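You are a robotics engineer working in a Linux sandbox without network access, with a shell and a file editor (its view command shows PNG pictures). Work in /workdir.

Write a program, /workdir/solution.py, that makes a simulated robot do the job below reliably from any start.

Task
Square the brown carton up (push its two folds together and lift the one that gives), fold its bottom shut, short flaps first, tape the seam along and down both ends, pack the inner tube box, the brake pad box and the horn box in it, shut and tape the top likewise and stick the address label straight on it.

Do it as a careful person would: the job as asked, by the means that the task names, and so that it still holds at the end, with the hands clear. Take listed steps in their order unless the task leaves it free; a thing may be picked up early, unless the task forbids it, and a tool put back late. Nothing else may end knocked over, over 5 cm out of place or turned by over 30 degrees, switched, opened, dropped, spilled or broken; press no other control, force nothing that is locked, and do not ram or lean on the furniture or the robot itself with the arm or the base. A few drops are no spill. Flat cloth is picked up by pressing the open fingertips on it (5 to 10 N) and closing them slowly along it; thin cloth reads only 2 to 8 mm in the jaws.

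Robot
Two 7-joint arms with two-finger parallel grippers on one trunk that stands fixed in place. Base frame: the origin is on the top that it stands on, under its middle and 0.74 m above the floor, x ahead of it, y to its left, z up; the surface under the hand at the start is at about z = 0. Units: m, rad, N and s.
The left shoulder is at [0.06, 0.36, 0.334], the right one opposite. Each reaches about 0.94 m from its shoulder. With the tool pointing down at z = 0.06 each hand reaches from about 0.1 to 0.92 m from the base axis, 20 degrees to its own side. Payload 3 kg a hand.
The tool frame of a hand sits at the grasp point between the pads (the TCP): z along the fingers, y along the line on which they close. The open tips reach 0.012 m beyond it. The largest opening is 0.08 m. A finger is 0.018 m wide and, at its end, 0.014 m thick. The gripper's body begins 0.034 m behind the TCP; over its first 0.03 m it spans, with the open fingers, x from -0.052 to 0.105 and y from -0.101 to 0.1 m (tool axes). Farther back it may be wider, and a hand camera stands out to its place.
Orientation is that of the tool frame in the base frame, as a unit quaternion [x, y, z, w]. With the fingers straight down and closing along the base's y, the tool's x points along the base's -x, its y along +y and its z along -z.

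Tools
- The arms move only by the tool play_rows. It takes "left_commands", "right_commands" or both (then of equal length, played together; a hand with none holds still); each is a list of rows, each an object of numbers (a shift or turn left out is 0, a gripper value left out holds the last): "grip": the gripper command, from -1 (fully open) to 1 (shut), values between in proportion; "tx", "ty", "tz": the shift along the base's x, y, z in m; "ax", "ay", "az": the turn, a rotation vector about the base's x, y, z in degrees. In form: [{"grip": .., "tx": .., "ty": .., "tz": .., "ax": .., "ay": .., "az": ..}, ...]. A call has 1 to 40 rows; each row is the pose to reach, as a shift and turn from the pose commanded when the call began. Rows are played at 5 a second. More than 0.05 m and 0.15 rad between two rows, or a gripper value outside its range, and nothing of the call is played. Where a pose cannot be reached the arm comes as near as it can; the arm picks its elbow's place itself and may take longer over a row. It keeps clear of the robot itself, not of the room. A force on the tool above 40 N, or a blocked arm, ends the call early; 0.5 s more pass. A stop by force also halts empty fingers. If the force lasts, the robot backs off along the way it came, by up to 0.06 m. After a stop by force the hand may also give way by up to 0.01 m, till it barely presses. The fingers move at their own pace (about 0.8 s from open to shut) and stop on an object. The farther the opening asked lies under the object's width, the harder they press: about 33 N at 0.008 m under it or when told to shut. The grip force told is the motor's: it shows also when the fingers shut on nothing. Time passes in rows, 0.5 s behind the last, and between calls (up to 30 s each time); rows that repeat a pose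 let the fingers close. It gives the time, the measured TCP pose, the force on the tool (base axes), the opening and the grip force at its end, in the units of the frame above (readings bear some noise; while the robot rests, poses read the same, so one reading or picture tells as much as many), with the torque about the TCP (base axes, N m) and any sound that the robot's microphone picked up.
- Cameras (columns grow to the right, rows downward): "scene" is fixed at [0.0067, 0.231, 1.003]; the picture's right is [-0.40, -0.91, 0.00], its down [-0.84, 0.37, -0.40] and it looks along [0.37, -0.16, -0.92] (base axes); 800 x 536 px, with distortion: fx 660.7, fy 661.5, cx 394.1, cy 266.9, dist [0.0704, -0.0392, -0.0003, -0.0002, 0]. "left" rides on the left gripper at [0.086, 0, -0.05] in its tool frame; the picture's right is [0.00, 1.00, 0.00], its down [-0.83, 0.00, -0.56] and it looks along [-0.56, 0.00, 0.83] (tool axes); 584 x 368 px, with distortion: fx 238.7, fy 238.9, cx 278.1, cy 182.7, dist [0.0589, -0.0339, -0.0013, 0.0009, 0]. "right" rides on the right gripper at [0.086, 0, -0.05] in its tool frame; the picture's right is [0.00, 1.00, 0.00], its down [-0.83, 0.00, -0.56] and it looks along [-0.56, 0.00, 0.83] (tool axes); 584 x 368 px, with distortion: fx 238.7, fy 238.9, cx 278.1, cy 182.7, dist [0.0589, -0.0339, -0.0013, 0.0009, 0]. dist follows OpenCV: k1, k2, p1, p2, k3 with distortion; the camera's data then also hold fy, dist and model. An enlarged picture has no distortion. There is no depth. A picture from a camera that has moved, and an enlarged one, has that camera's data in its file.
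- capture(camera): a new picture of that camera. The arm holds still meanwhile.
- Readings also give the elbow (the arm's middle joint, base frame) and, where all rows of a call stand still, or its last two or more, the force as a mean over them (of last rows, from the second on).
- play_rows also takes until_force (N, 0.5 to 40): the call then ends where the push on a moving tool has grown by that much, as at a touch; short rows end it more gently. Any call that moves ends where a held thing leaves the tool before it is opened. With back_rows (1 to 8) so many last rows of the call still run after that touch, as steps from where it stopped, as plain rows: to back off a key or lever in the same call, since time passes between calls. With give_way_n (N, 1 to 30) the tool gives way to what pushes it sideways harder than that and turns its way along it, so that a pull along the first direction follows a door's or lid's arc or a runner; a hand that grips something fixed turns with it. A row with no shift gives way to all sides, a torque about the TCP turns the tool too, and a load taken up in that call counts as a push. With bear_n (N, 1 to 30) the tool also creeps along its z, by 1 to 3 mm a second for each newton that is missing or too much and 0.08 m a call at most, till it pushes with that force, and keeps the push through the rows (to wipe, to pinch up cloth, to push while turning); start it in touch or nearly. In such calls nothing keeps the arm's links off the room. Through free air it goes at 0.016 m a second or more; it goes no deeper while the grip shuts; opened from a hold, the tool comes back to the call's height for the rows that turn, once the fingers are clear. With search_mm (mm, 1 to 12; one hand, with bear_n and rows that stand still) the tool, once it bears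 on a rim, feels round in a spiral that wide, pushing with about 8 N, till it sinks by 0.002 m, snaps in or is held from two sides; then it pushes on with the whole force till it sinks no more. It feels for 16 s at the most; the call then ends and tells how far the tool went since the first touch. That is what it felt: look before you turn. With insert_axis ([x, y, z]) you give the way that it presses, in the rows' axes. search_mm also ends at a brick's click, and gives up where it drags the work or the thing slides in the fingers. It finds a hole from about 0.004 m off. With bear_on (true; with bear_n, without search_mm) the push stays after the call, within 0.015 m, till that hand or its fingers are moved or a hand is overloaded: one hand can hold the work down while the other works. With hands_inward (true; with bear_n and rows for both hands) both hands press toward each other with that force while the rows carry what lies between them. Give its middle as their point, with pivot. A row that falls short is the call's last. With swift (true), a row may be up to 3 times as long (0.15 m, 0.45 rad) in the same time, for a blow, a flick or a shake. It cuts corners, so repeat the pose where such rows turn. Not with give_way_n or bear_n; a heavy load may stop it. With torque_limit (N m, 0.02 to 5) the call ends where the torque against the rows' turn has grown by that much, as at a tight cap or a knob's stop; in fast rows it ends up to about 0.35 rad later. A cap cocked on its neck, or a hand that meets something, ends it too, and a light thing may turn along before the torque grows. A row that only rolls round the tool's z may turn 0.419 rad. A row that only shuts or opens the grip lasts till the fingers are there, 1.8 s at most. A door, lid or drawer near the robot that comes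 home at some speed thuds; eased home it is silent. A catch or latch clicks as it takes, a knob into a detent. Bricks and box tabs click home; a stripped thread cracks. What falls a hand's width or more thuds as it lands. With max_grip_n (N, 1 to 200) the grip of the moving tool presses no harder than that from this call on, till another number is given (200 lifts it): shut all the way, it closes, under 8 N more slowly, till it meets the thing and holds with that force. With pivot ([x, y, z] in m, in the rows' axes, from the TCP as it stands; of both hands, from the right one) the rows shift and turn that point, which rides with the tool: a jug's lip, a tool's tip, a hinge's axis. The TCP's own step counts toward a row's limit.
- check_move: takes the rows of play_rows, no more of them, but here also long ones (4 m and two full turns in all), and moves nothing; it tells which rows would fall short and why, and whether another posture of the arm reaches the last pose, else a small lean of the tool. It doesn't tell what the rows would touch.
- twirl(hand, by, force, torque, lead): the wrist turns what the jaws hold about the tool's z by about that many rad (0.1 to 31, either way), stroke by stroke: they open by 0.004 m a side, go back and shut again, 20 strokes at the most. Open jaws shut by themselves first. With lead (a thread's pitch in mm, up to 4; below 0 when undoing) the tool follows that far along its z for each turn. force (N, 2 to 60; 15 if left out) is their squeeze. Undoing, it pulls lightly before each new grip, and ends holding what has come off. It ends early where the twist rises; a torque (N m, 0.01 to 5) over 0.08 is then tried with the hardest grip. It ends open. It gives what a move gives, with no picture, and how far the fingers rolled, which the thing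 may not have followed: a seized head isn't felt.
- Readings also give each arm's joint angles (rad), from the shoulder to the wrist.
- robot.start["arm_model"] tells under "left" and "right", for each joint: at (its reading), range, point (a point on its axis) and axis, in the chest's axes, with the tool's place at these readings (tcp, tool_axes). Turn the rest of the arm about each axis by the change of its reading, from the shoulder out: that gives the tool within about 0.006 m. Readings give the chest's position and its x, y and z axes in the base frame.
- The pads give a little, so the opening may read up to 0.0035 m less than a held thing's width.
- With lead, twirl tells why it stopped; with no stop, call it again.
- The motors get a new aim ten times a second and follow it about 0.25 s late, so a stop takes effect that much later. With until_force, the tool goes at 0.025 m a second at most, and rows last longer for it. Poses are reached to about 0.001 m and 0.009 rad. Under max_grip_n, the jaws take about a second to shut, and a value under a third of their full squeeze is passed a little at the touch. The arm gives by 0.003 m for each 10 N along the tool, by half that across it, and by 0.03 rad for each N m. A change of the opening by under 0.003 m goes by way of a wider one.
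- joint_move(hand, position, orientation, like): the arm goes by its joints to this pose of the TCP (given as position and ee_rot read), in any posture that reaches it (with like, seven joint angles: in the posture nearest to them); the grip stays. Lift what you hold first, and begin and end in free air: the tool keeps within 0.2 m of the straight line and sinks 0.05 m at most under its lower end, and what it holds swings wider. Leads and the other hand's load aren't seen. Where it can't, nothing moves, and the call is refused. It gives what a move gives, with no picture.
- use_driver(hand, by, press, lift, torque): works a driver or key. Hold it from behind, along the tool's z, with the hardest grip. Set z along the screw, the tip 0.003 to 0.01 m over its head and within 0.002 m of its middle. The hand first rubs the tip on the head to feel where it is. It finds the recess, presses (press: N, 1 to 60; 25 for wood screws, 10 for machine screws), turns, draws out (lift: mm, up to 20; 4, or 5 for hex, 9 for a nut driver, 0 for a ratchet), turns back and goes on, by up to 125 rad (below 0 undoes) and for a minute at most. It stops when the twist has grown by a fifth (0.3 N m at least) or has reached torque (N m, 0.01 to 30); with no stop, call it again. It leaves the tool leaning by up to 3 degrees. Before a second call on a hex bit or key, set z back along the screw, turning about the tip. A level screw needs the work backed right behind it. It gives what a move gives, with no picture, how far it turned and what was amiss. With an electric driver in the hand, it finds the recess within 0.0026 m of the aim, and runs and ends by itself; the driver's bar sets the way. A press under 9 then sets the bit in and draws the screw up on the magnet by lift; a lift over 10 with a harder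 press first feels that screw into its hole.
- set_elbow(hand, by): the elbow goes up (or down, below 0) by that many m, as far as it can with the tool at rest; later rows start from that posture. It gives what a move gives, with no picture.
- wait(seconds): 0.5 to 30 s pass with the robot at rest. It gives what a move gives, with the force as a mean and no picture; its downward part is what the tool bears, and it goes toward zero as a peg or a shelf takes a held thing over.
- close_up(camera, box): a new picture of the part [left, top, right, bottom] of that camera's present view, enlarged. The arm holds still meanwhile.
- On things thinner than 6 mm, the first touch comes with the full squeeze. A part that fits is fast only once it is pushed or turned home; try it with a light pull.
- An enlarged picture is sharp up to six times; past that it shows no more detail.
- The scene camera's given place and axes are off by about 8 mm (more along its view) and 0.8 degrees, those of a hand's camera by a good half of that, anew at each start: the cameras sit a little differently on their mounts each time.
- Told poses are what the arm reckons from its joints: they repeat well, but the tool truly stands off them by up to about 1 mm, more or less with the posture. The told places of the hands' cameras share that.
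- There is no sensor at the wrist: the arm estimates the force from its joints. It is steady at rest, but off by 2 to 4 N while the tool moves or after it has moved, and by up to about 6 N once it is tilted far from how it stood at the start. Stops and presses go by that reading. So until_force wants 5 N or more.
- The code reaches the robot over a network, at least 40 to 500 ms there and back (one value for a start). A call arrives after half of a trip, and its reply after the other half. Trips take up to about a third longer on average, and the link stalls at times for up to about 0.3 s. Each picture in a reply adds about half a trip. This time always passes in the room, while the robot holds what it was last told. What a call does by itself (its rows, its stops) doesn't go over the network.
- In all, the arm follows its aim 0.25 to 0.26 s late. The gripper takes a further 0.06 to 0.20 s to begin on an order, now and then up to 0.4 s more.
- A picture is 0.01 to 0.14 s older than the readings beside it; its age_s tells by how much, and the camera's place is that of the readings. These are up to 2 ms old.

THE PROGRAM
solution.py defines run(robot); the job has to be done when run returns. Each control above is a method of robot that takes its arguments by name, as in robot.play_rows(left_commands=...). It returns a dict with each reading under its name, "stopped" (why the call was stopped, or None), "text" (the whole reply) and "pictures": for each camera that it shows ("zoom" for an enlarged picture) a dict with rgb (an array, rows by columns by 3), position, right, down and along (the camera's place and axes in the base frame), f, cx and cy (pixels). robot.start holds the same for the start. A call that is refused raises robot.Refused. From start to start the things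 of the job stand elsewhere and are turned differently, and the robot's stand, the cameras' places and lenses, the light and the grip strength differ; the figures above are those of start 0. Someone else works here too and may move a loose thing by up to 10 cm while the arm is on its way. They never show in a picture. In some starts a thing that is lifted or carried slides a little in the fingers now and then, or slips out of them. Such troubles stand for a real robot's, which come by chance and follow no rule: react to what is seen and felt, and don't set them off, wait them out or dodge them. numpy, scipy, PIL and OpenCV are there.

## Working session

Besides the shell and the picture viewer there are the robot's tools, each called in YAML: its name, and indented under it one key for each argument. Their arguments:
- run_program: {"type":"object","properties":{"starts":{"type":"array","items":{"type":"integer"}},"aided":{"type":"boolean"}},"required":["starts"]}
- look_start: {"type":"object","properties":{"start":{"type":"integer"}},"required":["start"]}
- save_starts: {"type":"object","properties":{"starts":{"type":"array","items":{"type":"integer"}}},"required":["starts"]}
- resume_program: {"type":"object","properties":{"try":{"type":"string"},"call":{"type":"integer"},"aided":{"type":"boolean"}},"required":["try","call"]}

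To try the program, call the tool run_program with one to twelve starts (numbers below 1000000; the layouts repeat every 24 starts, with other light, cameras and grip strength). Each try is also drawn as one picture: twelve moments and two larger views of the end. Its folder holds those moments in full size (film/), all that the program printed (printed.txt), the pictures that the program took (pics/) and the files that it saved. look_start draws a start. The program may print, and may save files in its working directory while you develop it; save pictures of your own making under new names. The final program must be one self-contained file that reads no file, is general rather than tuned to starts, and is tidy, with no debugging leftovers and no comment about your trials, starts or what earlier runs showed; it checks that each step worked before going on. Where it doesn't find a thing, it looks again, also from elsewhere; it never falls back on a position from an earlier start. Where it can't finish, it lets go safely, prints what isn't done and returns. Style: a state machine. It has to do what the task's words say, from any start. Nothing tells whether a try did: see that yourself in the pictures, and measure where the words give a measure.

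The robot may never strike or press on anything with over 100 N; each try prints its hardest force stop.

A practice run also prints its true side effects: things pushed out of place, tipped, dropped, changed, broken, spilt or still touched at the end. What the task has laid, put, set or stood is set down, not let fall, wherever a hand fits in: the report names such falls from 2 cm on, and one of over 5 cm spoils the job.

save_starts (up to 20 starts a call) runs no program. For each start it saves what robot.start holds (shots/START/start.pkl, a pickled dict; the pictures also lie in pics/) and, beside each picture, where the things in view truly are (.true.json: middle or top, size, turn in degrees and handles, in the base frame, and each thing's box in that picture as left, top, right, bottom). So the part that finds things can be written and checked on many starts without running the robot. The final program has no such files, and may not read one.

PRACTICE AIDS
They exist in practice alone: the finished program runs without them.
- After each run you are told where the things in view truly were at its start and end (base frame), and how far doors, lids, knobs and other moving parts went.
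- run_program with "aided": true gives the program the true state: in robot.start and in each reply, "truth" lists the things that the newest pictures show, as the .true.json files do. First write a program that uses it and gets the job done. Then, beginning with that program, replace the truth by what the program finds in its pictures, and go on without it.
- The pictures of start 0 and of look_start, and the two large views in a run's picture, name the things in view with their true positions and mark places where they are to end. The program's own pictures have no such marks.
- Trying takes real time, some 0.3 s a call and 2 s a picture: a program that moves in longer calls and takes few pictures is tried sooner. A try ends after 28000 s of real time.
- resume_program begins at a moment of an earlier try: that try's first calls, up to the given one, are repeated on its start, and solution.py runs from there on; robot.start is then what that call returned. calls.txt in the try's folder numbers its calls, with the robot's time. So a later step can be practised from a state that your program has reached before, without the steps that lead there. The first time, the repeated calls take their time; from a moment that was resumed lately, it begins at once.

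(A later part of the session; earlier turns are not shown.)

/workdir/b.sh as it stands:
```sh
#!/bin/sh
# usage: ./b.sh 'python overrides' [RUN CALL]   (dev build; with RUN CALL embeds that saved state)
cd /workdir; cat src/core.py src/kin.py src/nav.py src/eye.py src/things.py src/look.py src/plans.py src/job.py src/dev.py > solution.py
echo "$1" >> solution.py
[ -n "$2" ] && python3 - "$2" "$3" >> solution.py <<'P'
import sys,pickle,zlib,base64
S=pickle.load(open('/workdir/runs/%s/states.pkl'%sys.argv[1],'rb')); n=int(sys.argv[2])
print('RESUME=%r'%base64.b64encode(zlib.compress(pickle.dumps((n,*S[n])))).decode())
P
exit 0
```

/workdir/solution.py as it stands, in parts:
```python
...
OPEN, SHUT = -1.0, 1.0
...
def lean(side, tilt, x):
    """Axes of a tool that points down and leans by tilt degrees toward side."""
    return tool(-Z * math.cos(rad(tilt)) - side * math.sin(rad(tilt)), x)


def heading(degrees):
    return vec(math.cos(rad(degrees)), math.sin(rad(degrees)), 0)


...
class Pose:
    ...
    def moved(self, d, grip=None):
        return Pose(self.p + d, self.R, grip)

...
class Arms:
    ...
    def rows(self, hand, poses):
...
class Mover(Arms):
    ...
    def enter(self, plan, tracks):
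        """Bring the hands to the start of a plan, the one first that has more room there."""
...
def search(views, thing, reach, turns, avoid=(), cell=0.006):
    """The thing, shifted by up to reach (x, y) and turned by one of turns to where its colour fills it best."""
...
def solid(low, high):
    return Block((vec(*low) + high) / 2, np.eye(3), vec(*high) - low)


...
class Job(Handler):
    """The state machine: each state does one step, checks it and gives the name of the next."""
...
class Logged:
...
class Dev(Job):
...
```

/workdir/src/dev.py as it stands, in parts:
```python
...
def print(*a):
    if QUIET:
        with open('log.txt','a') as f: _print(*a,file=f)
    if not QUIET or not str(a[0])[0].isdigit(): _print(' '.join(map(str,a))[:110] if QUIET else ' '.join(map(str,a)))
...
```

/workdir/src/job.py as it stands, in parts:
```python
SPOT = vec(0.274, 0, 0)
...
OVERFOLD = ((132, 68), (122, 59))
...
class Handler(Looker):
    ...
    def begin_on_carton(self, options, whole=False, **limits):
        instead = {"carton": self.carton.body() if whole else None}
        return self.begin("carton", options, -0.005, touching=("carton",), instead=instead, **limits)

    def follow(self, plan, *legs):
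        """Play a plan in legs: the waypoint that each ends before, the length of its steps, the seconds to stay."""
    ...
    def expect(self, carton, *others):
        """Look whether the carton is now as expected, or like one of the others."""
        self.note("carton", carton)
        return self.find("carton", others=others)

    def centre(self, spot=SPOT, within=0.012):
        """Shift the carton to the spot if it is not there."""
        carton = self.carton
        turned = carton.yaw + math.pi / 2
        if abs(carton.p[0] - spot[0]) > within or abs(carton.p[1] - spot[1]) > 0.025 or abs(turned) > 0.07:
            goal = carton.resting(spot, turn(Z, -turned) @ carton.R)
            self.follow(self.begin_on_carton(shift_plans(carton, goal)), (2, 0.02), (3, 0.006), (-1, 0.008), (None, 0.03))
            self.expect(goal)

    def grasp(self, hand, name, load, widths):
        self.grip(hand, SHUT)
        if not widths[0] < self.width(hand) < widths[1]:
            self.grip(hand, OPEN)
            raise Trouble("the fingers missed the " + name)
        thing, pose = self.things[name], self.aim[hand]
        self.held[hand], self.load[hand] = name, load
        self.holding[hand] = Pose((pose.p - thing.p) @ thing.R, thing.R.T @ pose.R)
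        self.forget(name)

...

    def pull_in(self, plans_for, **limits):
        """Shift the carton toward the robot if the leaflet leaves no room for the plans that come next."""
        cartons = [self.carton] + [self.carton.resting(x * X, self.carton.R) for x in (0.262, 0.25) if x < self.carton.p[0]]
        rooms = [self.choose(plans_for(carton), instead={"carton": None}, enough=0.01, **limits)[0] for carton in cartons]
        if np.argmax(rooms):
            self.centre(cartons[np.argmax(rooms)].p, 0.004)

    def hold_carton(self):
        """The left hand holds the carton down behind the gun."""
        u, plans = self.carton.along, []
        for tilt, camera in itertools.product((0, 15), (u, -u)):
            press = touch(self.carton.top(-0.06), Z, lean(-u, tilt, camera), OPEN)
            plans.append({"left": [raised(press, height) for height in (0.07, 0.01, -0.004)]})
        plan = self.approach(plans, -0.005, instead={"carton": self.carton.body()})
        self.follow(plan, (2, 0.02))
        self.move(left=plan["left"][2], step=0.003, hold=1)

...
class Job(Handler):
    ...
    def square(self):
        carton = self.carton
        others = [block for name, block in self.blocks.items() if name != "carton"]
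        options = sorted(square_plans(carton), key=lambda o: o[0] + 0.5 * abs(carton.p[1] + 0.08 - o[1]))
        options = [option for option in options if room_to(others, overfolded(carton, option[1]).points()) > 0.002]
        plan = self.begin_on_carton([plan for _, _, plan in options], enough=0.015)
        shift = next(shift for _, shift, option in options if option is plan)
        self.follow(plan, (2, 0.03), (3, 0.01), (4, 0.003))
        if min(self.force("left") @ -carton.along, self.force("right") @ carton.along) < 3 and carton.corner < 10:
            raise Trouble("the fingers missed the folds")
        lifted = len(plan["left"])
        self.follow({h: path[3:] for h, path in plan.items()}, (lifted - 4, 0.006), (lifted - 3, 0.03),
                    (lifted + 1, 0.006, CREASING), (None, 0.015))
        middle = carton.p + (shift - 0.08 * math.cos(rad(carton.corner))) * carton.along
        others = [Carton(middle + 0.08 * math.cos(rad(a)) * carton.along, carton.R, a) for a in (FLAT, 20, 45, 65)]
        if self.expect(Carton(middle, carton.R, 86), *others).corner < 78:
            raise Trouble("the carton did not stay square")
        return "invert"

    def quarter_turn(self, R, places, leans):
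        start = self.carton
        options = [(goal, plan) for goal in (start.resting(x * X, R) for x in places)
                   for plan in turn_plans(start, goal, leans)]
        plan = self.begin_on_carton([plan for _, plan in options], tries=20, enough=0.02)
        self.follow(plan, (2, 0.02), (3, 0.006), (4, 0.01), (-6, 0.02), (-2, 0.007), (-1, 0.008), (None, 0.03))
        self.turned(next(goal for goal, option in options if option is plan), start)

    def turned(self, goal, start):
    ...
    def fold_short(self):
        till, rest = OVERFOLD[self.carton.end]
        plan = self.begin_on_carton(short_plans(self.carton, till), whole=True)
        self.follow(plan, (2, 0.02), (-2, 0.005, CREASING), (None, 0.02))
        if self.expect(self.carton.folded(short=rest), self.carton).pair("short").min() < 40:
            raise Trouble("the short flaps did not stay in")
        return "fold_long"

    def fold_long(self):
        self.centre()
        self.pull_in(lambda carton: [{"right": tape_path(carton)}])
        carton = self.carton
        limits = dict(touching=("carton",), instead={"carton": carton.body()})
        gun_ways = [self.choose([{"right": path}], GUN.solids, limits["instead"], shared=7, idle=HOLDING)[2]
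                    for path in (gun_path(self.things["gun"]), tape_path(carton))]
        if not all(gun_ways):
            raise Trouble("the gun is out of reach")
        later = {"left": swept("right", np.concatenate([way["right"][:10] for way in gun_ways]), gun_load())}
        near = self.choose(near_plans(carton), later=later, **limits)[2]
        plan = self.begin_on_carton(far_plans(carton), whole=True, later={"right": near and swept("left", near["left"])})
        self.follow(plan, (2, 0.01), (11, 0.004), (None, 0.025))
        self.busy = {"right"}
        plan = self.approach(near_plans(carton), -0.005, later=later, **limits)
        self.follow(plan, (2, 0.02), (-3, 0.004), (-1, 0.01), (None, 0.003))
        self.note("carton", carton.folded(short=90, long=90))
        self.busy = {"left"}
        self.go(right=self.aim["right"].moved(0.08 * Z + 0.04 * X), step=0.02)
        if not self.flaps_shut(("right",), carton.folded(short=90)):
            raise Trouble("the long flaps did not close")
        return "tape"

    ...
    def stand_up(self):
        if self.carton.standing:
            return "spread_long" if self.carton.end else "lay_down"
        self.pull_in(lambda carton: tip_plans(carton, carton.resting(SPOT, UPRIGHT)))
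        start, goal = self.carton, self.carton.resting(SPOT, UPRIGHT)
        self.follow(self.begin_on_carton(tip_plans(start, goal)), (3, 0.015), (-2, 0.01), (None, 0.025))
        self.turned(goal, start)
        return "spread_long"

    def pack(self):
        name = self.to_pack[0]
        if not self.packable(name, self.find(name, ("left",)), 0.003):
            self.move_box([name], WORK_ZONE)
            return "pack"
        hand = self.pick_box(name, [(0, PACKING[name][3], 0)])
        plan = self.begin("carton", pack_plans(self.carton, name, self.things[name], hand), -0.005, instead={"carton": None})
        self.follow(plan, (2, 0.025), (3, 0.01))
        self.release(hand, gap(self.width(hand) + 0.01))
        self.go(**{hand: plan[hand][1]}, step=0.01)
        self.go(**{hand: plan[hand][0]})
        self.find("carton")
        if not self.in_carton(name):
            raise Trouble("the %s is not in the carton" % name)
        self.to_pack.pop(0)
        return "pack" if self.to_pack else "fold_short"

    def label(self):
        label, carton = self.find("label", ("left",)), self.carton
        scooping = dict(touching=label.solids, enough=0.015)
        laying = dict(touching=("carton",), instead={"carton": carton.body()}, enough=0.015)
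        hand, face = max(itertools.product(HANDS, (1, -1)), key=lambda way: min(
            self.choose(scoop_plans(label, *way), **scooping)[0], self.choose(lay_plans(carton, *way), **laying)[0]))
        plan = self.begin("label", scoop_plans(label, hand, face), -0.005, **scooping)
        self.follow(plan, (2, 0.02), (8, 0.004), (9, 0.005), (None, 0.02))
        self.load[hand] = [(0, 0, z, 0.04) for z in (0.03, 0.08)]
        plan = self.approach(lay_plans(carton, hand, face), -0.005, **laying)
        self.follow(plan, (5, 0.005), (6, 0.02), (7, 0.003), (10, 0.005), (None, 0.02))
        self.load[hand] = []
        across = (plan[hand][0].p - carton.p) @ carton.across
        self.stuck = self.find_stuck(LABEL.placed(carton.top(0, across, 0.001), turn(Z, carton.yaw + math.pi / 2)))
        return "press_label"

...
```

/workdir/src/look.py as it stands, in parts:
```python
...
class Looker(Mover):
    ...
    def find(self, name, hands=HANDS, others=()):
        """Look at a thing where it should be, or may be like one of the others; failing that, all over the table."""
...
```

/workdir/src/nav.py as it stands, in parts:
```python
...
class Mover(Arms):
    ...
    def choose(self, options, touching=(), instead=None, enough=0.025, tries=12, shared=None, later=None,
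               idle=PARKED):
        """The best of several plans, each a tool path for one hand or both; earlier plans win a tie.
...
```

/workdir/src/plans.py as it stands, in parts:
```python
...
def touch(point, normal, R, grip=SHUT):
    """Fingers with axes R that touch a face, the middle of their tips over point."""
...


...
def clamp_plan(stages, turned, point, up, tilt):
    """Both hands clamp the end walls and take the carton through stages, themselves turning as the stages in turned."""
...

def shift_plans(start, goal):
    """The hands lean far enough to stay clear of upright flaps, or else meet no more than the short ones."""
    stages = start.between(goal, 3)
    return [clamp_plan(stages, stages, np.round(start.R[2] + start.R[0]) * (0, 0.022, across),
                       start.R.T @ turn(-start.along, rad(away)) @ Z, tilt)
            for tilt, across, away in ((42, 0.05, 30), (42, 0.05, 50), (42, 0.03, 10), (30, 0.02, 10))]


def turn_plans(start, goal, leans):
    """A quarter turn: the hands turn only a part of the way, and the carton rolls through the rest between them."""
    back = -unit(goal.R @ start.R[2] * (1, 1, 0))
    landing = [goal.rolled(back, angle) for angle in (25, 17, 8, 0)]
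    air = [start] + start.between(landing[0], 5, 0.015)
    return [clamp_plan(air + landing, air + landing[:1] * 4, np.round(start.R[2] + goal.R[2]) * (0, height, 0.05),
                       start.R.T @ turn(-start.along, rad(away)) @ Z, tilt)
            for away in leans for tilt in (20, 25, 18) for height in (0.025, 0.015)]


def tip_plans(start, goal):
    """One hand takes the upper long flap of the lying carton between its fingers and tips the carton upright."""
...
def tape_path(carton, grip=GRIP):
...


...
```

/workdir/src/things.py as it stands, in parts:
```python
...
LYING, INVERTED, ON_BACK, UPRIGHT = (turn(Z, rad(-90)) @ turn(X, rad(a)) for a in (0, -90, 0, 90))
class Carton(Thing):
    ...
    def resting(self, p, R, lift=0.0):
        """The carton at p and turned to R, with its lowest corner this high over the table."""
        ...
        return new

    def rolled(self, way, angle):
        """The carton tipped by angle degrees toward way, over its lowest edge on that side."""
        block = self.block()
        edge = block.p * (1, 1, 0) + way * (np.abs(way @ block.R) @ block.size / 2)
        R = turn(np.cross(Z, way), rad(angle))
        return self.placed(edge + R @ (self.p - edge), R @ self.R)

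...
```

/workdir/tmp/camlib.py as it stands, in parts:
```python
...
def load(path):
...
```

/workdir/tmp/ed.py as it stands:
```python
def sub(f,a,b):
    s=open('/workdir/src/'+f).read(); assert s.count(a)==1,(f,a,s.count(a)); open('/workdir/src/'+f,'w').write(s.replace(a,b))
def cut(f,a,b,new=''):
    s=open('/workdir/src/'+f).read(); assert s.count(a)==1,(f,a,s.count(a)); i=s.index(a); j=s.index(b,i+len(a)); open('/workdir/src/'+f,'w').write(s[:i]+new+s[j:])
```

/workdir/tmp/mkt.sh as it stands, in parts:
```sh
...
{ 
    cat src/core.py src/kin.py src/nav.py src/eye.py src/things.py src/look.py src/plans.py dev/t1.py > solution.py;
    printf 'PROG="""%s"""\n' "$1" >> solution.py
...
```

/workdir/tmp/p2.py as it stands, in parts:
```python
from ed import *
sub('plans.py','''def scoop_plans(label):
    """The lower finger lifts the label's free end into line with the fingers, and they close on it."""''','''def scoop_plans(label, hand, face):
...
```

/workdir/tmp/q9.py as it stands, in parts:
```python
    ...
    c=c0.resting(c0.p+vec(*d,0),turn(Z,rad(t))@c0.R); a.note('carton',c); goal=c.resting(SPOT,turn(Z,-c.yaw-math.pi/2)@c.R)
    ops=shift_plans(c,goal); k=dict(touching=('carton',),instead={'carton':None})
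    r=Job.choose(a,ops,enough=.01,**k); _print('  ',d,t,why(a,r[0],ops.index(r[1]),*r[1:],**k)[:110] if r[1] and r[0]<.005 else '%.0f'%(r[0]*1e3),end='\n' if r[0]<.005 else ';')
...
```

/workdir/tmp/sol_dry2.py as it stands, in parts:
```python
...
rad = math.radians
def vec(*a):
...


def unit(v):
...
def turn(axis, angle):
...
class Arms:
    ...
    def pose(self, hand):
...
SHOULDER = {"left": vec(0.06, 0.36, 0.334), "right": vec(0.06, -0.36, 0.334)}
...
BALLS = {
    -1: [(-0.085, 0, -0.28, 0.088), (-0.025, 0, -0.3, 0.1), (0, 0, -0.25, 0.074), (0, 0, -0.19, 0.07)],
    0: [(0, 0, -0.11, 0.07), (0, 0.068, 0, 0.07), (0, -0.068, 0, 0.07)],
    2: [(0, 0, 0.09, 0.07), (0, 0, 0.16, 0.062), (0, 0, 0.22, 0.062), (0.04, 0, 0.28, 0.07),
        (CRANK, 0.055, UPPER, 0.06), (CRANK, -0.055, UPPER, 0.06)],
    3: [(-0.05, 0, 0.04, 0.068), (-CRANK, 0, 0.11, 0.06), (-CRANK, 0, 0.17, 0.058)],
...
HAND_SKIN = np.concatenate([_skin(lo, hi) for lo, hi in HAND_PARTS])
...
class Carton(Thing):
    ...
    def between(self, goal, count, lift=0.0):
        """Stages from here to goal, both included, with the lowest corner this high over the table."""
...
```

```bash
cd /workdir; ./b.sh 'QUIET=True'; cat > tmp/mv.py <<'P'
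# jumps of things between consecutive truth listings while no hand is near
import pickle,sys,glob,numpy as np
np.set_printoptions(precision=0,suppress=True,linewidth=200)
for d in sorted(glob.glob('/workdir/runs/0[4-9]*/log.pkl')):
    run=d.split('/')[-2]
    if sys.argv[1:] and not any(run.startswith(a) for a in sys.argv[1:]): continue
    try: L=[e for e in pickle.load(open(d,'rb')) if e[0]!='refused']
    except Exception: continue
    if len(L)<40: continue
    last={}; near={}; ev=[]; H=None
    for i,(n,k,r) in enumerate(L):
        if 'left_position' in r: H=np.array([r['left_position'],r['right_position']])
        for name,(j,t) in last.items():
            near[name]=min(near.get(name,9),np.linalg.norm(H-t['centre'],axis=1).min())
        for t in r.get('truth',[]):
            name=t['name']
            if 'centre' not in t or name not in ('brown carton','red tape gun','horn box','inner tube box','brake pad box','address label'): continue
            if name in last:
                j,o=last[name]; dd=np.array(t['centre'])-o['centre']
                if np.linalg.norm(dd[:2])>.015 and abs(dd[2])<.002 and t.get('tilt')==o.get('tilt') and near[name]>(.13 if 'carton' in name else .07) and t['centre'][2]<.14:
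                    ev.append('%d-%d %s %s turn %.0f near %.2f'%(j,i,name[:9],dd[:2]*1e3,t['yaw']-o['yaw'],near[name]))
            last[name]=(i,t); near[name]=np.linalg.norm(H-t['centre'],axis=1).min()
    print(run,len(L),'; '.join(ev)[:260])
P
python3 tmp/mv.py
```

```text
040_start12 44 
042_start12 72 
044_start12 132 
045_start12 144 
046_start12 93 90-91 brown car [102. -90.] turn -1 near 0.21; 91-92 brown car [11. 41.] turn 3 near 0.17
047_start12 146 
048_start12 43 6-7 red tape  [-20.  54.] turn -17 near 0.14
049_start12 67 62-63 inner tub [-25.  71.] turn 0 near 0.13
050_start12 49 
050_start3 154 
051_start21 68 
051_start3 83 
051_start7 320 
054_start7 55 27-28 brake pad [-15.   5.] turn 20 near 0.39; 27-28 horn box [20.  1.] turn -14 near 0.34
056_start0 123 
056_start12 149 
056_start16 575 532-533 brown car [-23.  -1.] turn 1 near 0.15; 532-533 inner tub [-26.  -3.] turn -359 near 0.08; 532-533 brake pad [-23.  -3.] turn 2 near 0.14; 532-533 horn box [-21.  -4.] turn -359 near 0.09
056_start3 107 
057_start0 564 
057_start12 289 
057_start21 102 
057_start3 579 106-107 brown car [ -1. -15.] turn -1 near 0.14
057_start5 325 
058_start0 296 270-271 brown car [   3. -124.] turn -2 near 0.25; 275-276 brown car [ 11. -52.] turn 2 near 0.18; 281-282 brown car [-49. -13.] turn 1 near 0.14
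058_start12 740 616-617 inner tub [  2. -50.] turn -2 near 0.16; 616-617 brake pad [ -1. -50.] turn -2 near 0.12; 616-617 horn box [ -3. -50.] turn -1 near 0.09; 620-621 brown car [  -3. -174.] turn 0 near 0.28; 620-621 inner tub [  -2. -173.] turn -1 near 0.28; 620-621 brake
058_start21 276 
058_start3 669 
058_start4 943 
058_start5 928 364-365 brown car [ 109. -128.] turn 0 near 0.37; 374-375 brown car [-12.  46.] turn 0 near 0.20; 409-410 brown car [-37.  48.] turn 10 near 0.14; 418-419 brown car [15.  1.] turn 5 near 0.16
```

```bash
cd /workdir/tmp; cat > p3.py <<'P'
from ed import *
cut('plans.py','''def shift_plans(start, goal):''','''def turn_plans(''','''def shift_plans(start, goal, awkward=False):
    """The hands lean far enough to stay clear of upright flaps, or else meet no more than the short ones.

    From an awkward place they may take hold in more ways, and need not be square to the walls.
    """
    stages = start.between(goal, 3)
    holds = itertools.product((42, 30), (0.05, 0.025, 0, -0.03), (30, 50, 10, -15)) if awkward \\
        else ((42, 0.05, 30), (42, 0.05, 50), (42, 0.03, 10), (30, 0.02, 10))
    return [clamp_plan(stages, turned, np.round(start.R[2] + start.R[0]) * (0, 0.022, across),
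                       start.R.T @ turn(-start.along, rad(away)) @ Z, tilt)
            for tilt, across, away in holds for turned in (stages, stages[2:] * 3)[:1 + awkward]]


''')
P
python3 p3.py; sed -i 's/ops=shift_plans(c,goal); k=dict(/ops=shift_plans(c,goal,True); k=dict(tries=64,/' q9.py;  time python3 q9.py 144 349 369 501
```

```text
144 spread_long [2. 2. 1. 1.]
   (0.09, 0) 0 10;   (0.07, 0.07) 15 10;   (0, 0.1) -15 10;   (-0.07, 0.07) 0 10;   (-0.07, 0) 15 10;   (-0.07, -0.07) -15 10;   (0, -0.1) 15 10;   (0.07, -0.07) -15 10;   (0, 0) 30 10;   (0, -0.2) 0 10;
349 spread_short [ -0. -56.  -0. -57.]
   (0.09, 0) 0 10;   (0.07, 0.07) 15 10;   (0, 0.1) -15 10;   (-0.07, 0.07) 0 10;   (-0.07, 0) 15 #51 5 apart 212 arms 201 |l joints 19@0/11 at label 2 |r self 33@2/11
   (-0.07, -0.07) -15 #51 5 apart 211 arms 185 |l label 41@8/11 at label 2 |r joints 7@0/11
   (0, -0.1) 15 10;   (0.07, -0.07) -15 10;   (0, 0) 30 10;   (0, -0.2) 0 10;
369 pack [-66. -50. -61. -56.]
   (0.09, 0) 0 10;   (0.07, 0.07) 15 10;   (0, 0.1) -15 10;   (-0.07, 0.07) 0 10;   (-0.07, 0) 15 10;   (-0.07, -0.07) -15 #51 5 apart 211 arms 188 |l label 41@8/11 at label 2 |r joints 7@0/11
   (0, -0.1) 15 10;   (0.07, -0.07) -15 10;   (0, 0) 30 10;   (0, -0.2) 0 10;
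501 fold_long [ 53. -39.  53. -54.]
   (0.09, 0) 0 10;   (0.07, 0.07) 15 10;   (0, 0.1) -15 10;   (-0.07, 0.07) 0 10;   (-0.07, 0) 15 10;   (-0.07, -0.07) -15 #51 5 apart 211 arms 188 |l label 41@8/11 at label 2 |r joints 7@0/11
   (0, -0.1) 15 10;   (0.07, -0.07) -15 10;   (0, 0) 30 10;   (0, -0.2) 0 10;
real	0m29.913s
user	0m29.599s
sys	0m0.449s
```

```bash
cd /workdir/tmp; cat > p4.py <<'P'
from ed import *
cut('job.py','''    def centre(self, spot''','''    def grasp(self''','''    def centre(self, spot=SPOT, within=0.012):
        """Shift the carton to the spot, square to the robot, if it is not there."""
        carton, goal = self.carton, self.carton.aligned(spot)
        if (np.abs([*(carton.p - goal.p)[:2], carton.yaw - goal.yaw]) > within * vec(1, 2, 6)).any():
            awkward = self.choose(shift_plans(carton, goal), ("carton",), {"carton": None}, 0.006)[0] < 0.005
            plan = self.begin_on_carton(shift_plans(carton, goal, awkward), tries=64, enough=0.015 if awkward else 0.025)
            self.follow(plan, (2, 0.02), (3, 0.006), (-1, 0.008), (None, 0.03))
            self.expect(goal, carton)

''')
cut('job.py','''    def pull_in(self''','''    def hold_carton(self''','''    def make_way(self, plans_for, xs, enough=0.01):
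        """Shift the carton to one of these distances from the robot if the plans that come next lack room where it is."""
        def room(carton):
            return self.choose(plans_for(carton), ("carton",), {"carton": None}, enough, 20)[0]

        if room(self.carton) < enough:
            best = max((self.carton.aligned(x * X) for x in xs), key=room)
            if room(best) > room(self.carton) + 0.002:
                self.centre(best.p, 0.004)

''')
sub('job.py','''        self.pull_in(lambda carton: [{"right": tape_path(carton)}])''','''        self.make_way(lambda carton: [{"right": tape_path(carton)}], (0.262, 0.25))''')
sub('job.py','''        self.pull_in(lambda carton: tip_plans(carton, carton.resting(SPOT, UPRIGHT)))''','''        self.make_way(lambda carton: tip_plans(carton, carton.resting(SPOT, UPRIGHT)), (0.29, 0.262, 0.25))''')
cut('job.py','''    def quarter_turn(self''','''        plan = self.begin_on_carton([plan for''','''    def quarter_turn(self, R, places, leans):
        def ways(start):
            return [(goal, plan) for goal in (start.resting(x * X, R) for x in places)
                    for plan in turn_plans(start, goal, leans)]

        self.make_way(lambda carton: [plan for _, plan in ways(carton)], (0.33, 0.3, SPOT[0]), 0.002)
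        start, options = self.carton, ways(self.carton)
''')
sub('job.py','''        till, rest = OVERFOLD[self.carton.end]
''','''        self.centre(within=0.025)
        till, rest = OVERFOLD[self.carton.end]
''')
sub('job.py','''        name = self.to_pack[0]
''','''        self.centre(within=0.03)
        name = self.to_pack[0]
''')
sub('job.py','''        label, carton = self.find("label", ("left",)), self.carton
''','''        self.centre(within=0.025)
        label, carton = self.find("label", ("left",)), self.carton
''')
sub('things.py','''    def rolled(self, way''','''    def aligned(self, p):
        """The carton at p, square to the robot."""
        return self.resting(p, turn(Z, -self.yaw - math.pi / 2) @ self.R)

    def rolled(self, way''')
P
python3 p4.py; cd ..; ls runs/058_start21/film; python3 - <<'P'
from PIL import Image
im=Image.open('/workdir/runs/058_start21/film/'+sorted(__import__('os').listdir('/workdir/runs/058_start21/film'))[0]); print(im.size)
im.crop((0,150,480,536)).resize((960,772)).save('/workdir/tmp/m.png')
P
grep -c . runs/058_start21/printed.txt; python3 - <<'P'
import pickle,numpy as np
np.set_printoptions(precision=3,suppress=True)
L=pickle.load(open('/workdir/runs/058_start21/log.pkl','rb'))
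for i,(n,k,r) in enumerate(L):
    if n=='check_move': print(i,r['text'][:330])
for n,k,r in L[:40]:
    for t in r.get('truth',[]):
        if 'brake' in t['name']: b=t
print(b)
P
```

```text
00_0s.png
01_24s.png
02_48s.png
03_82s.png
04_116s.png
05_148s.png
06_203s.png
07_260s.png
08_326s.png
09_416s.png
10_517s.png
11_613s.png
(640, 400)
10
85 right hand would fall short: row 3 (row 3: the arm would meet the robot's body; short by 0.009 m and 0.0 rad; another posture of the arm reaches the last pose)
98 left hand would fall short: row 3 (row 3: the arm would meet the robot's body; short by 0.01 m and 0.0 rad; another posture of the arm reaches the last pose)
117 right hand would fall short: row 3 (row 3: the arm would meet the robot's body; short by 0.009 m and 0.0 rad; another posture of the arm reaches the last pose)
125 left hand would fall short: row 3 (row 3: the arm would meet the robot's body; short by 0.009 m and 0.0 rad; another posture of the arm reaches the last pose)
186 right hand would fall short: row 3 (row 3: the arm would meet the robot's body; short by 0.01 m and 0.0 rad; another posture of the arm reaches the last pose)
193 left hand would fall short: row 3 (row 3: the arm would meet the robot's body; short by 0.01 m and 0.0 rad; another posture of the arm reaches the last pose)
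197 left hand would fall short: row 3 (row 3: the arm would meet the robot's body; short by 0.01 m and 0.0 rad; another posture of the arm reaches the last pose)
243 right hand would fall short: row 3 (row 3: the arm would meet the robot's body; short by 0.009 m and 0.0 rad; another posture of the arm reaches the last pose)
252 left hand would fall short: row 3 (row 3: the arm would meet the robot's body; short by 0.01 m and 0.0 rad; another posture of the arm reaches the last pose)
265 right hand would fall short: row 3 (row 3: the arm would meet the robot's body; short by 0.01 m and 0.0 rad; another posture of the arm reaches the last pose)
272 left hand would fall short: row 3 (row 3: the arm would meet the robot's body; short by 0.009 m and 0.0 rad; another posture of the arm reaches the last pose)
{'name': 'brake pad box', 'centre': [0.035, 0.227, 0.015], 'size': [0.07, 0.046, 0.03], 'yaw': 60.0, 'tilt': 0, 'foot_top_z': [0.0, 0.03]}
```

View /workdir/tmp/m.png

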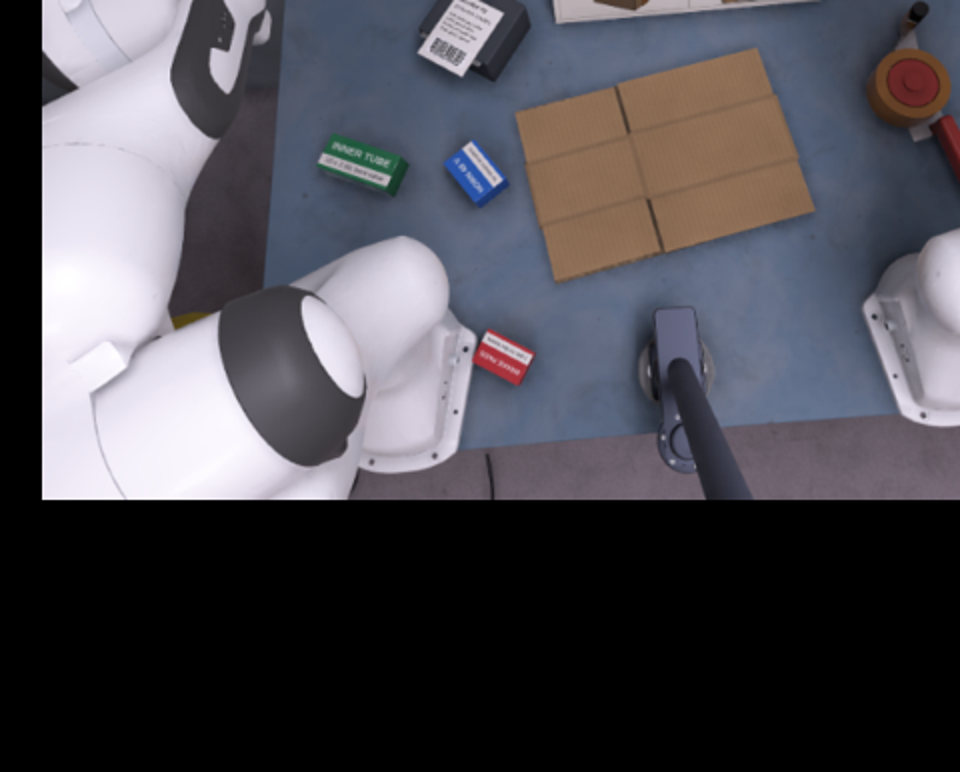

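```bash
cd /workdir; cat > dev/m1.py <<'P'

def run(robot):
    import re
    a=Dev(Logged(robot)); a.blocks={"leaflet": solid((0.53, -0.4, 0), (0.75, 0.3, 0.27)), "things": solid((0.15, -0.6, 0), (0.65, 0.8, 0.1))}
    for hand,R in (('right',lean(heading(-45),20,heading(-45))),('right',lean(heading(-30),20,heading(150))),('left',lean(heading(-45),10,heading(-45)))):
        p0=Pose((.05,.19,.12),R,SHUT)
        r,plan,tr=Job.choose(a,[{hand:[p0,p0.moved(vec(0,0,-.08))]}])
        print(hand,R[:,2]*100,R[:,0]*100,r)
        if plan is None: continue
        a.enter(plan,tr)
        for x in (0.0,.035,.07,.11):
            s=''
            for y in (.18,.195,.21,.225,.24):
                t=a.robot.check_move(**{hand+'_commands':a.rows(hand,[Pose((x,y,.1),R),Pose((x,y,.012),R)])})['text']
                m=re.search(r'row (\d): ([^;]*); short by ([\d.]+)',t); s+=' '+('%s:%s:%.0f'%(m[1],m[2][-4:],1e3*float(m[3])) if m else '-')
            print(x,s)
P
./b.sh ''; cat dev/m1.py >> solution.py
```

```text
(no output)
```

run_program:
  starts: [21]
  aided: true

```text
start 21: the program ran to its end; ended at 20 s after 49 calls; force stops 0; side effects: none; picture: runs/059_start21/film.png
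truly, at the start (base frame, m): brown carton middle [0.276, 0.071, 0.002], turned -79.0 degrees; inner tube box middle [0.312, 0.42, 0.025], turned -114.0 degrees; brown carton inside top [0.232, 0.062, 0.084], turned -79.0 degrees; brake pad box middle [0.035, 0.227, 0.015], turned 60.0 degrees; horn box middle [0.287, 0.26, 0.023], turned 36.0 degrees; address label middle [0.487, 0.271, 0.075], turned -123.0 degrees; carton leaflet middle [0.625, -0.071, 0.133], turned -89.0 degrees; label feeder middle [0.508, 0.257, 0.038], turned -123.0 degrees; red tape gun middle [0.335, -0.399, 0.029], turned 14.0 degrees
truly, at the end (base frame, m): brown carton middle [0.276, 0.071, 0.002], turned -79.0 degrees; inner tube box middle [0.312, 0.42, 0.025], turned -114.0 degrees; brown carton inside top [0.232, 0.062, 0.084], turned -79.0 degrees; brake pad box middle [0.035, 0.227, 0.015], turned 60.0 degrees; horn box middle [0.287, 0.26, 0.023], turned 36.0 degrees; address label middle [0.487, 0.271, 0.075], turned -123.0 degrees; brown carton left bottom flap middle [0.183, 0.088, 0.008], turned to 0.0 degrees (shut 90.0, open 0.0); brown carton front bottom flap middle [0.186, 0.053, 0.002], turned to 0.0 degrees (shut 90.0, open 0.0); brown carton left wall middle [0.269, 0.105, 0.008], turned to 2.0 degrees (shut 90.0, open 0.0); brown carton left top flap middle [0.355, 0.122, 0.008], turned to 0.0 degrees (shut 90.0, open 0.0); brown carton front top flap middle [0.366, 0.088, 0.002], turned to 0.0 degrees (shut 90.0, open 0.0); brown carton back bottom flap middle [0.217, -0.104, 0.011], turned to 0.0 degrees (shut 90.0, open 0.0); brown carton back wall middle [0.307, -0.086, 0.011], turned to 178.0 degrees (shut 90.0, open 0.0); brown carton back top flap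 middle [0.396, -0.069, 0.011], turned to 0.0 degrees (shut 90.0, open 0.0)
truly, parts that move: brown carton back top flap turns from 90 (shut) to 0 (open) degrees: 0 at the start, 0 to 0 on the way, 0 at the end; brown carton back wall turns from 90 (shut) to 0 (open) degrees: 178 at the start, 178 to 178 on the way, 178 at the end; brown carton front top flap turns from 90 (shut) to 0 (open) degrees: 0 at the start, 0 to 0 on the way, 0 at the end; brown carton left top flap turns from 90 (shut) to 0 (open) degrees: 0 at the start, 0 to 0 on the way, 0 at the end; brown carton left wall turns from 90 (shut) to 0 (open) degrees: 2 at the start, 2 to 2 on the way, 2 at the end; brown carton back bottom flap turns from 90 (shut) to 0 (open) degrees: 0 at the start, 0 to 0 on the way, 0 at the end; brown carton left bottom flap turns from 90 (shut) to 0 (open) degrees: 0 at the start, 0 to 0 on the way, 0 at the end; brown carton front bottom flap turns from 90 (shut) to 0 (open) degrees: 0 at the start, 0 to 0 on the way, 0 at the end
right [-24.  24. -94.] [ 66. -66. -34.] -0.019126978707569853
0.0  - 1:body:27 1:body:37 1:body:47 1:body:57
0.035  - - 1:body:17 1:body:28 1:body:41
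0.07  - - - 1:body:20 1:body:36
0.11  - - - - 2:body:84
right [-30.  17. -94.] [-81.  47.  34.] 0.0074851747621587725
0.0  1:body:49 1:body:50 1:body:54 1:body:60 1:body:70
0.035  1:body:24 1:body:23 1:body:29 1:body:40 1:body:52
0.07  1:body:25 1:body:25 1:body:32 1:body:42 1:body:54
0.11  - - 1:body:57 1:body:65 1:body:73
left [-12.  12. -98.] [ 70. -70. -17.] -1.0
```

```bash
cd /workdir/tmp; cat > q10.py <<'P'
from vf import *
data={0:{0.0:[0,27,37,47,57],.035:[0,0,17,28,41],.07:[0,0,0,20,36]},1:{0.0:[49,50,54,60,70],.035:[24,23,29,40,52],.07:[25,25,32,42,54],.11:[0,0,57,65,73]}}
Rs=[lean(heading(-45),20,heading(-45)),lean(heading(-30),20,heading(150))]
B=np.array(BALLS[6]); base=np.array(BALLS[-1]); bc=base[:,:3]*(1,-1,1)+SHOULDER['left']
def rep(p,R):
    c=p+B[:,:3]@R.T; d=np.linalg.norm(c[:,None]-bc,axis=-1)-B[:,3:]-base[:,3]; i,j=np.unravel_index(d.argmin(),d.shape)
    sk=p+HAND_SKIN@R.T; rr=np.linalg.norm(sk[:,:2]-SHOULDER['left'][:2],axis=1); k=rr.argmin()
    return 'p%s gap %.0f hand%s base%d | skin r %.0f at %s'%(p*1e3,d.min()*1e3,B[i,:3]*1e3,j,rr[k]*1e3,(sk[k]-SHOULDER['left']*(1,1,0))*1e3)
p0=vec(.05,.19,.12)
for o in data:
    for x,row in data[o].items():
        for y,s in zip((.18,.195,.21,.225,.24),row):
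            t=vec(x,y,.1); p=t-unit(t-p0)*s/1e3
            if s and y in (.18,.21,.24): print(o,rep(p,Rs[o]))
print(rep(vec(.11,.24,.096),Rs[0])); print('free',rep(vec(.035,.195,.012),Rs[0]),'\nfree',rep(vec(.07,.21,.012),Rs[0]),'\nfree',rep(vec(.11,.225,.012),Rs[0]),'\nfree',rep(vec(.11,.195,.012),Rs[1]))
pr=touch(vec(.035,.227,.028+.0095),Z,lean(heading(285),40,-heading(285))); print('058',rep(pr.p,pr.R))
P
python3 q10.py; grep -n "check_move" -A0 ../runs/059_start21/calls.txt | head -2; python3 - <<'P'
import pickle,numpy as np
np.set_printoptions(precision=3,suppress=True)
for r in ('057_start21',):
  L=pickle.load(open('/workdir/runs/%s/log.pkl'%r,'rb')); pose={}
  for i,(n,k,r) in enumerate(L):
    if 'left_position' in r: pose=r
    if n=='check_move': h=list(k)[0][:-9]; print(i,h,pose[h+'_position'],pose[h+'_ee_rot'],[round(v,3) for v in k[h+'_commands'][-1].values()][:3],r['text'][27:100])
P
```

```text
0 p[ 32. 197. 113.] gap 33 hand[  0. -82. -55.] base3 | skin r 94 at [ 40. -85. 152.]
0 p[ 39. 201. 116.] gap 32 hand[  0. -82. -55.] base3 | skin r 93 at [ 47. -81. 154.]
0 p[ 43. 199. 111.] gap 34 hand[  0. -82. -55.] base3 | skin r 97 at [ 51. -83. 149.]
0 p[ 46. 203. 115.] gap 33 hand[  0. -82. -55.] base3 | skin r 95 at [ 54. -79. 153.]
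0 p[ 57. 209. 113.] gap 33 hand[  0. -82. -55.] base3 | skin r 98 at [ 65. -73. 151.]
1 p[ 45. 189. 118.] gap 25 hand[  0.  82. -55.] base3 | skin r 84 at [ 30. -78. 157.]
1 p[ 47. 191. 119.] gap 24 hand[  0.  82. -55.] base3 | skin r 83 at [ 32. -76. 158.]
1 p[ 48. 192. 119.] gap 23 hand[  0.  82. -55.] base3 | skin r 82 at [ 33. -75. 158.]
1 p[ 48. 189. 118.] gap 26 hand[  0.  82. -55.] base3 | skin r 85 at [ 34. -78. 157.]
1 p[ 49. 192. 118.] gap 24 hand[  0.  82. -55.] base3 | skin r 83 at [ 34. -75. 157.]
1 p[ 49. 193. 119.] gap 23 hand[  0.  82. -55.] base3 | skin r 81 at [ 34. -74. 157.]
1 p[ 53. 188. 117.] gap 29 hand[  0.  82. -55.] base3 | skin r 88 at [ 39. -79. 155.]
1 p[ 52. 192. 118.] gap 25 hand[  0.  82. -55.] base3 | skin r 84 at [ 37. -76. 157.]
1 p[ 51. 193. 119.] gap 24 hand[  0.  82. -55.] base3 | skin r 83 at [ 36. -74. 158.]
1 p[ 58. 193. 117.] gap 27 hand[  0.  82. -55.] base3 | skin r 86 at [ 44. -74. 156.]
1 p[ 56. 195. 118.] gap 24 hand[  0.  82. -55.] base3 | skin r 83 at [ 41. -72. 157.]
p[110. 240.  96.] gap 24 hand[-40.   0. -64.] base3 | skin r 92 at [ 39. -84. 156.]
free p[ 35. 195.  12.] gap 18 hand[  0. -82. -55.] base1 | skin r 97 at [ 43. -87.  51.] 
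free p[ 70. 210.  12.] gap 15 hand[ -60.  -60. -125.] base3 | skin r 106 at [ 78. -72.  51.] 
free p[110. 225.  12.] gap 25 hand[-40.   0. -64.] base1 | skin r 106 at [ 39. -99.  72.] 
free p[110. 195.  12.] gap 28 hand[ 92.   0. -67.] base1 | skin r 107 at [ -16. -106.   97.]
058 p[ 37. 220.  52.] gap 24 hand[ 92.   0. -67.] base3 | skin r 88 at [-19. -85. 161.]
6:6 9.1 s check_move
7:7 9.2 s check_move
84 right [0.0315, 0.2272, 0.121] [0.683, 0.638, 0.322, -0.149] [0.0, 0.0, -0.1] : row 3 (row 3: the arm would meet the robot's body; short by 0.034 m and
87 right [0.032, 0.2272, 0.1265] [0.807, 0.482, 0.295, -0.174] [0.0, 0.0, -0.1] : row 2, 3 (row 2: the arm would meet the robot's body; short by 0.046 m 
95 left [0.0215, 0.1779, 0.1206] [0.731, 0.584, 0.193, -0.296] [0.01, 0.049, -0.1]  row 3 (row 3: the arm would meet the robot's body; short by 0.037 m and 
102 right [0.0321, 0.2273, 0.121] [0.731, 0.583, 0.193, -0.298] [0.0, 0.0, -0.1] : row 3 (row 3: the arm would meet the robot's body; short by 0.037 m and
```

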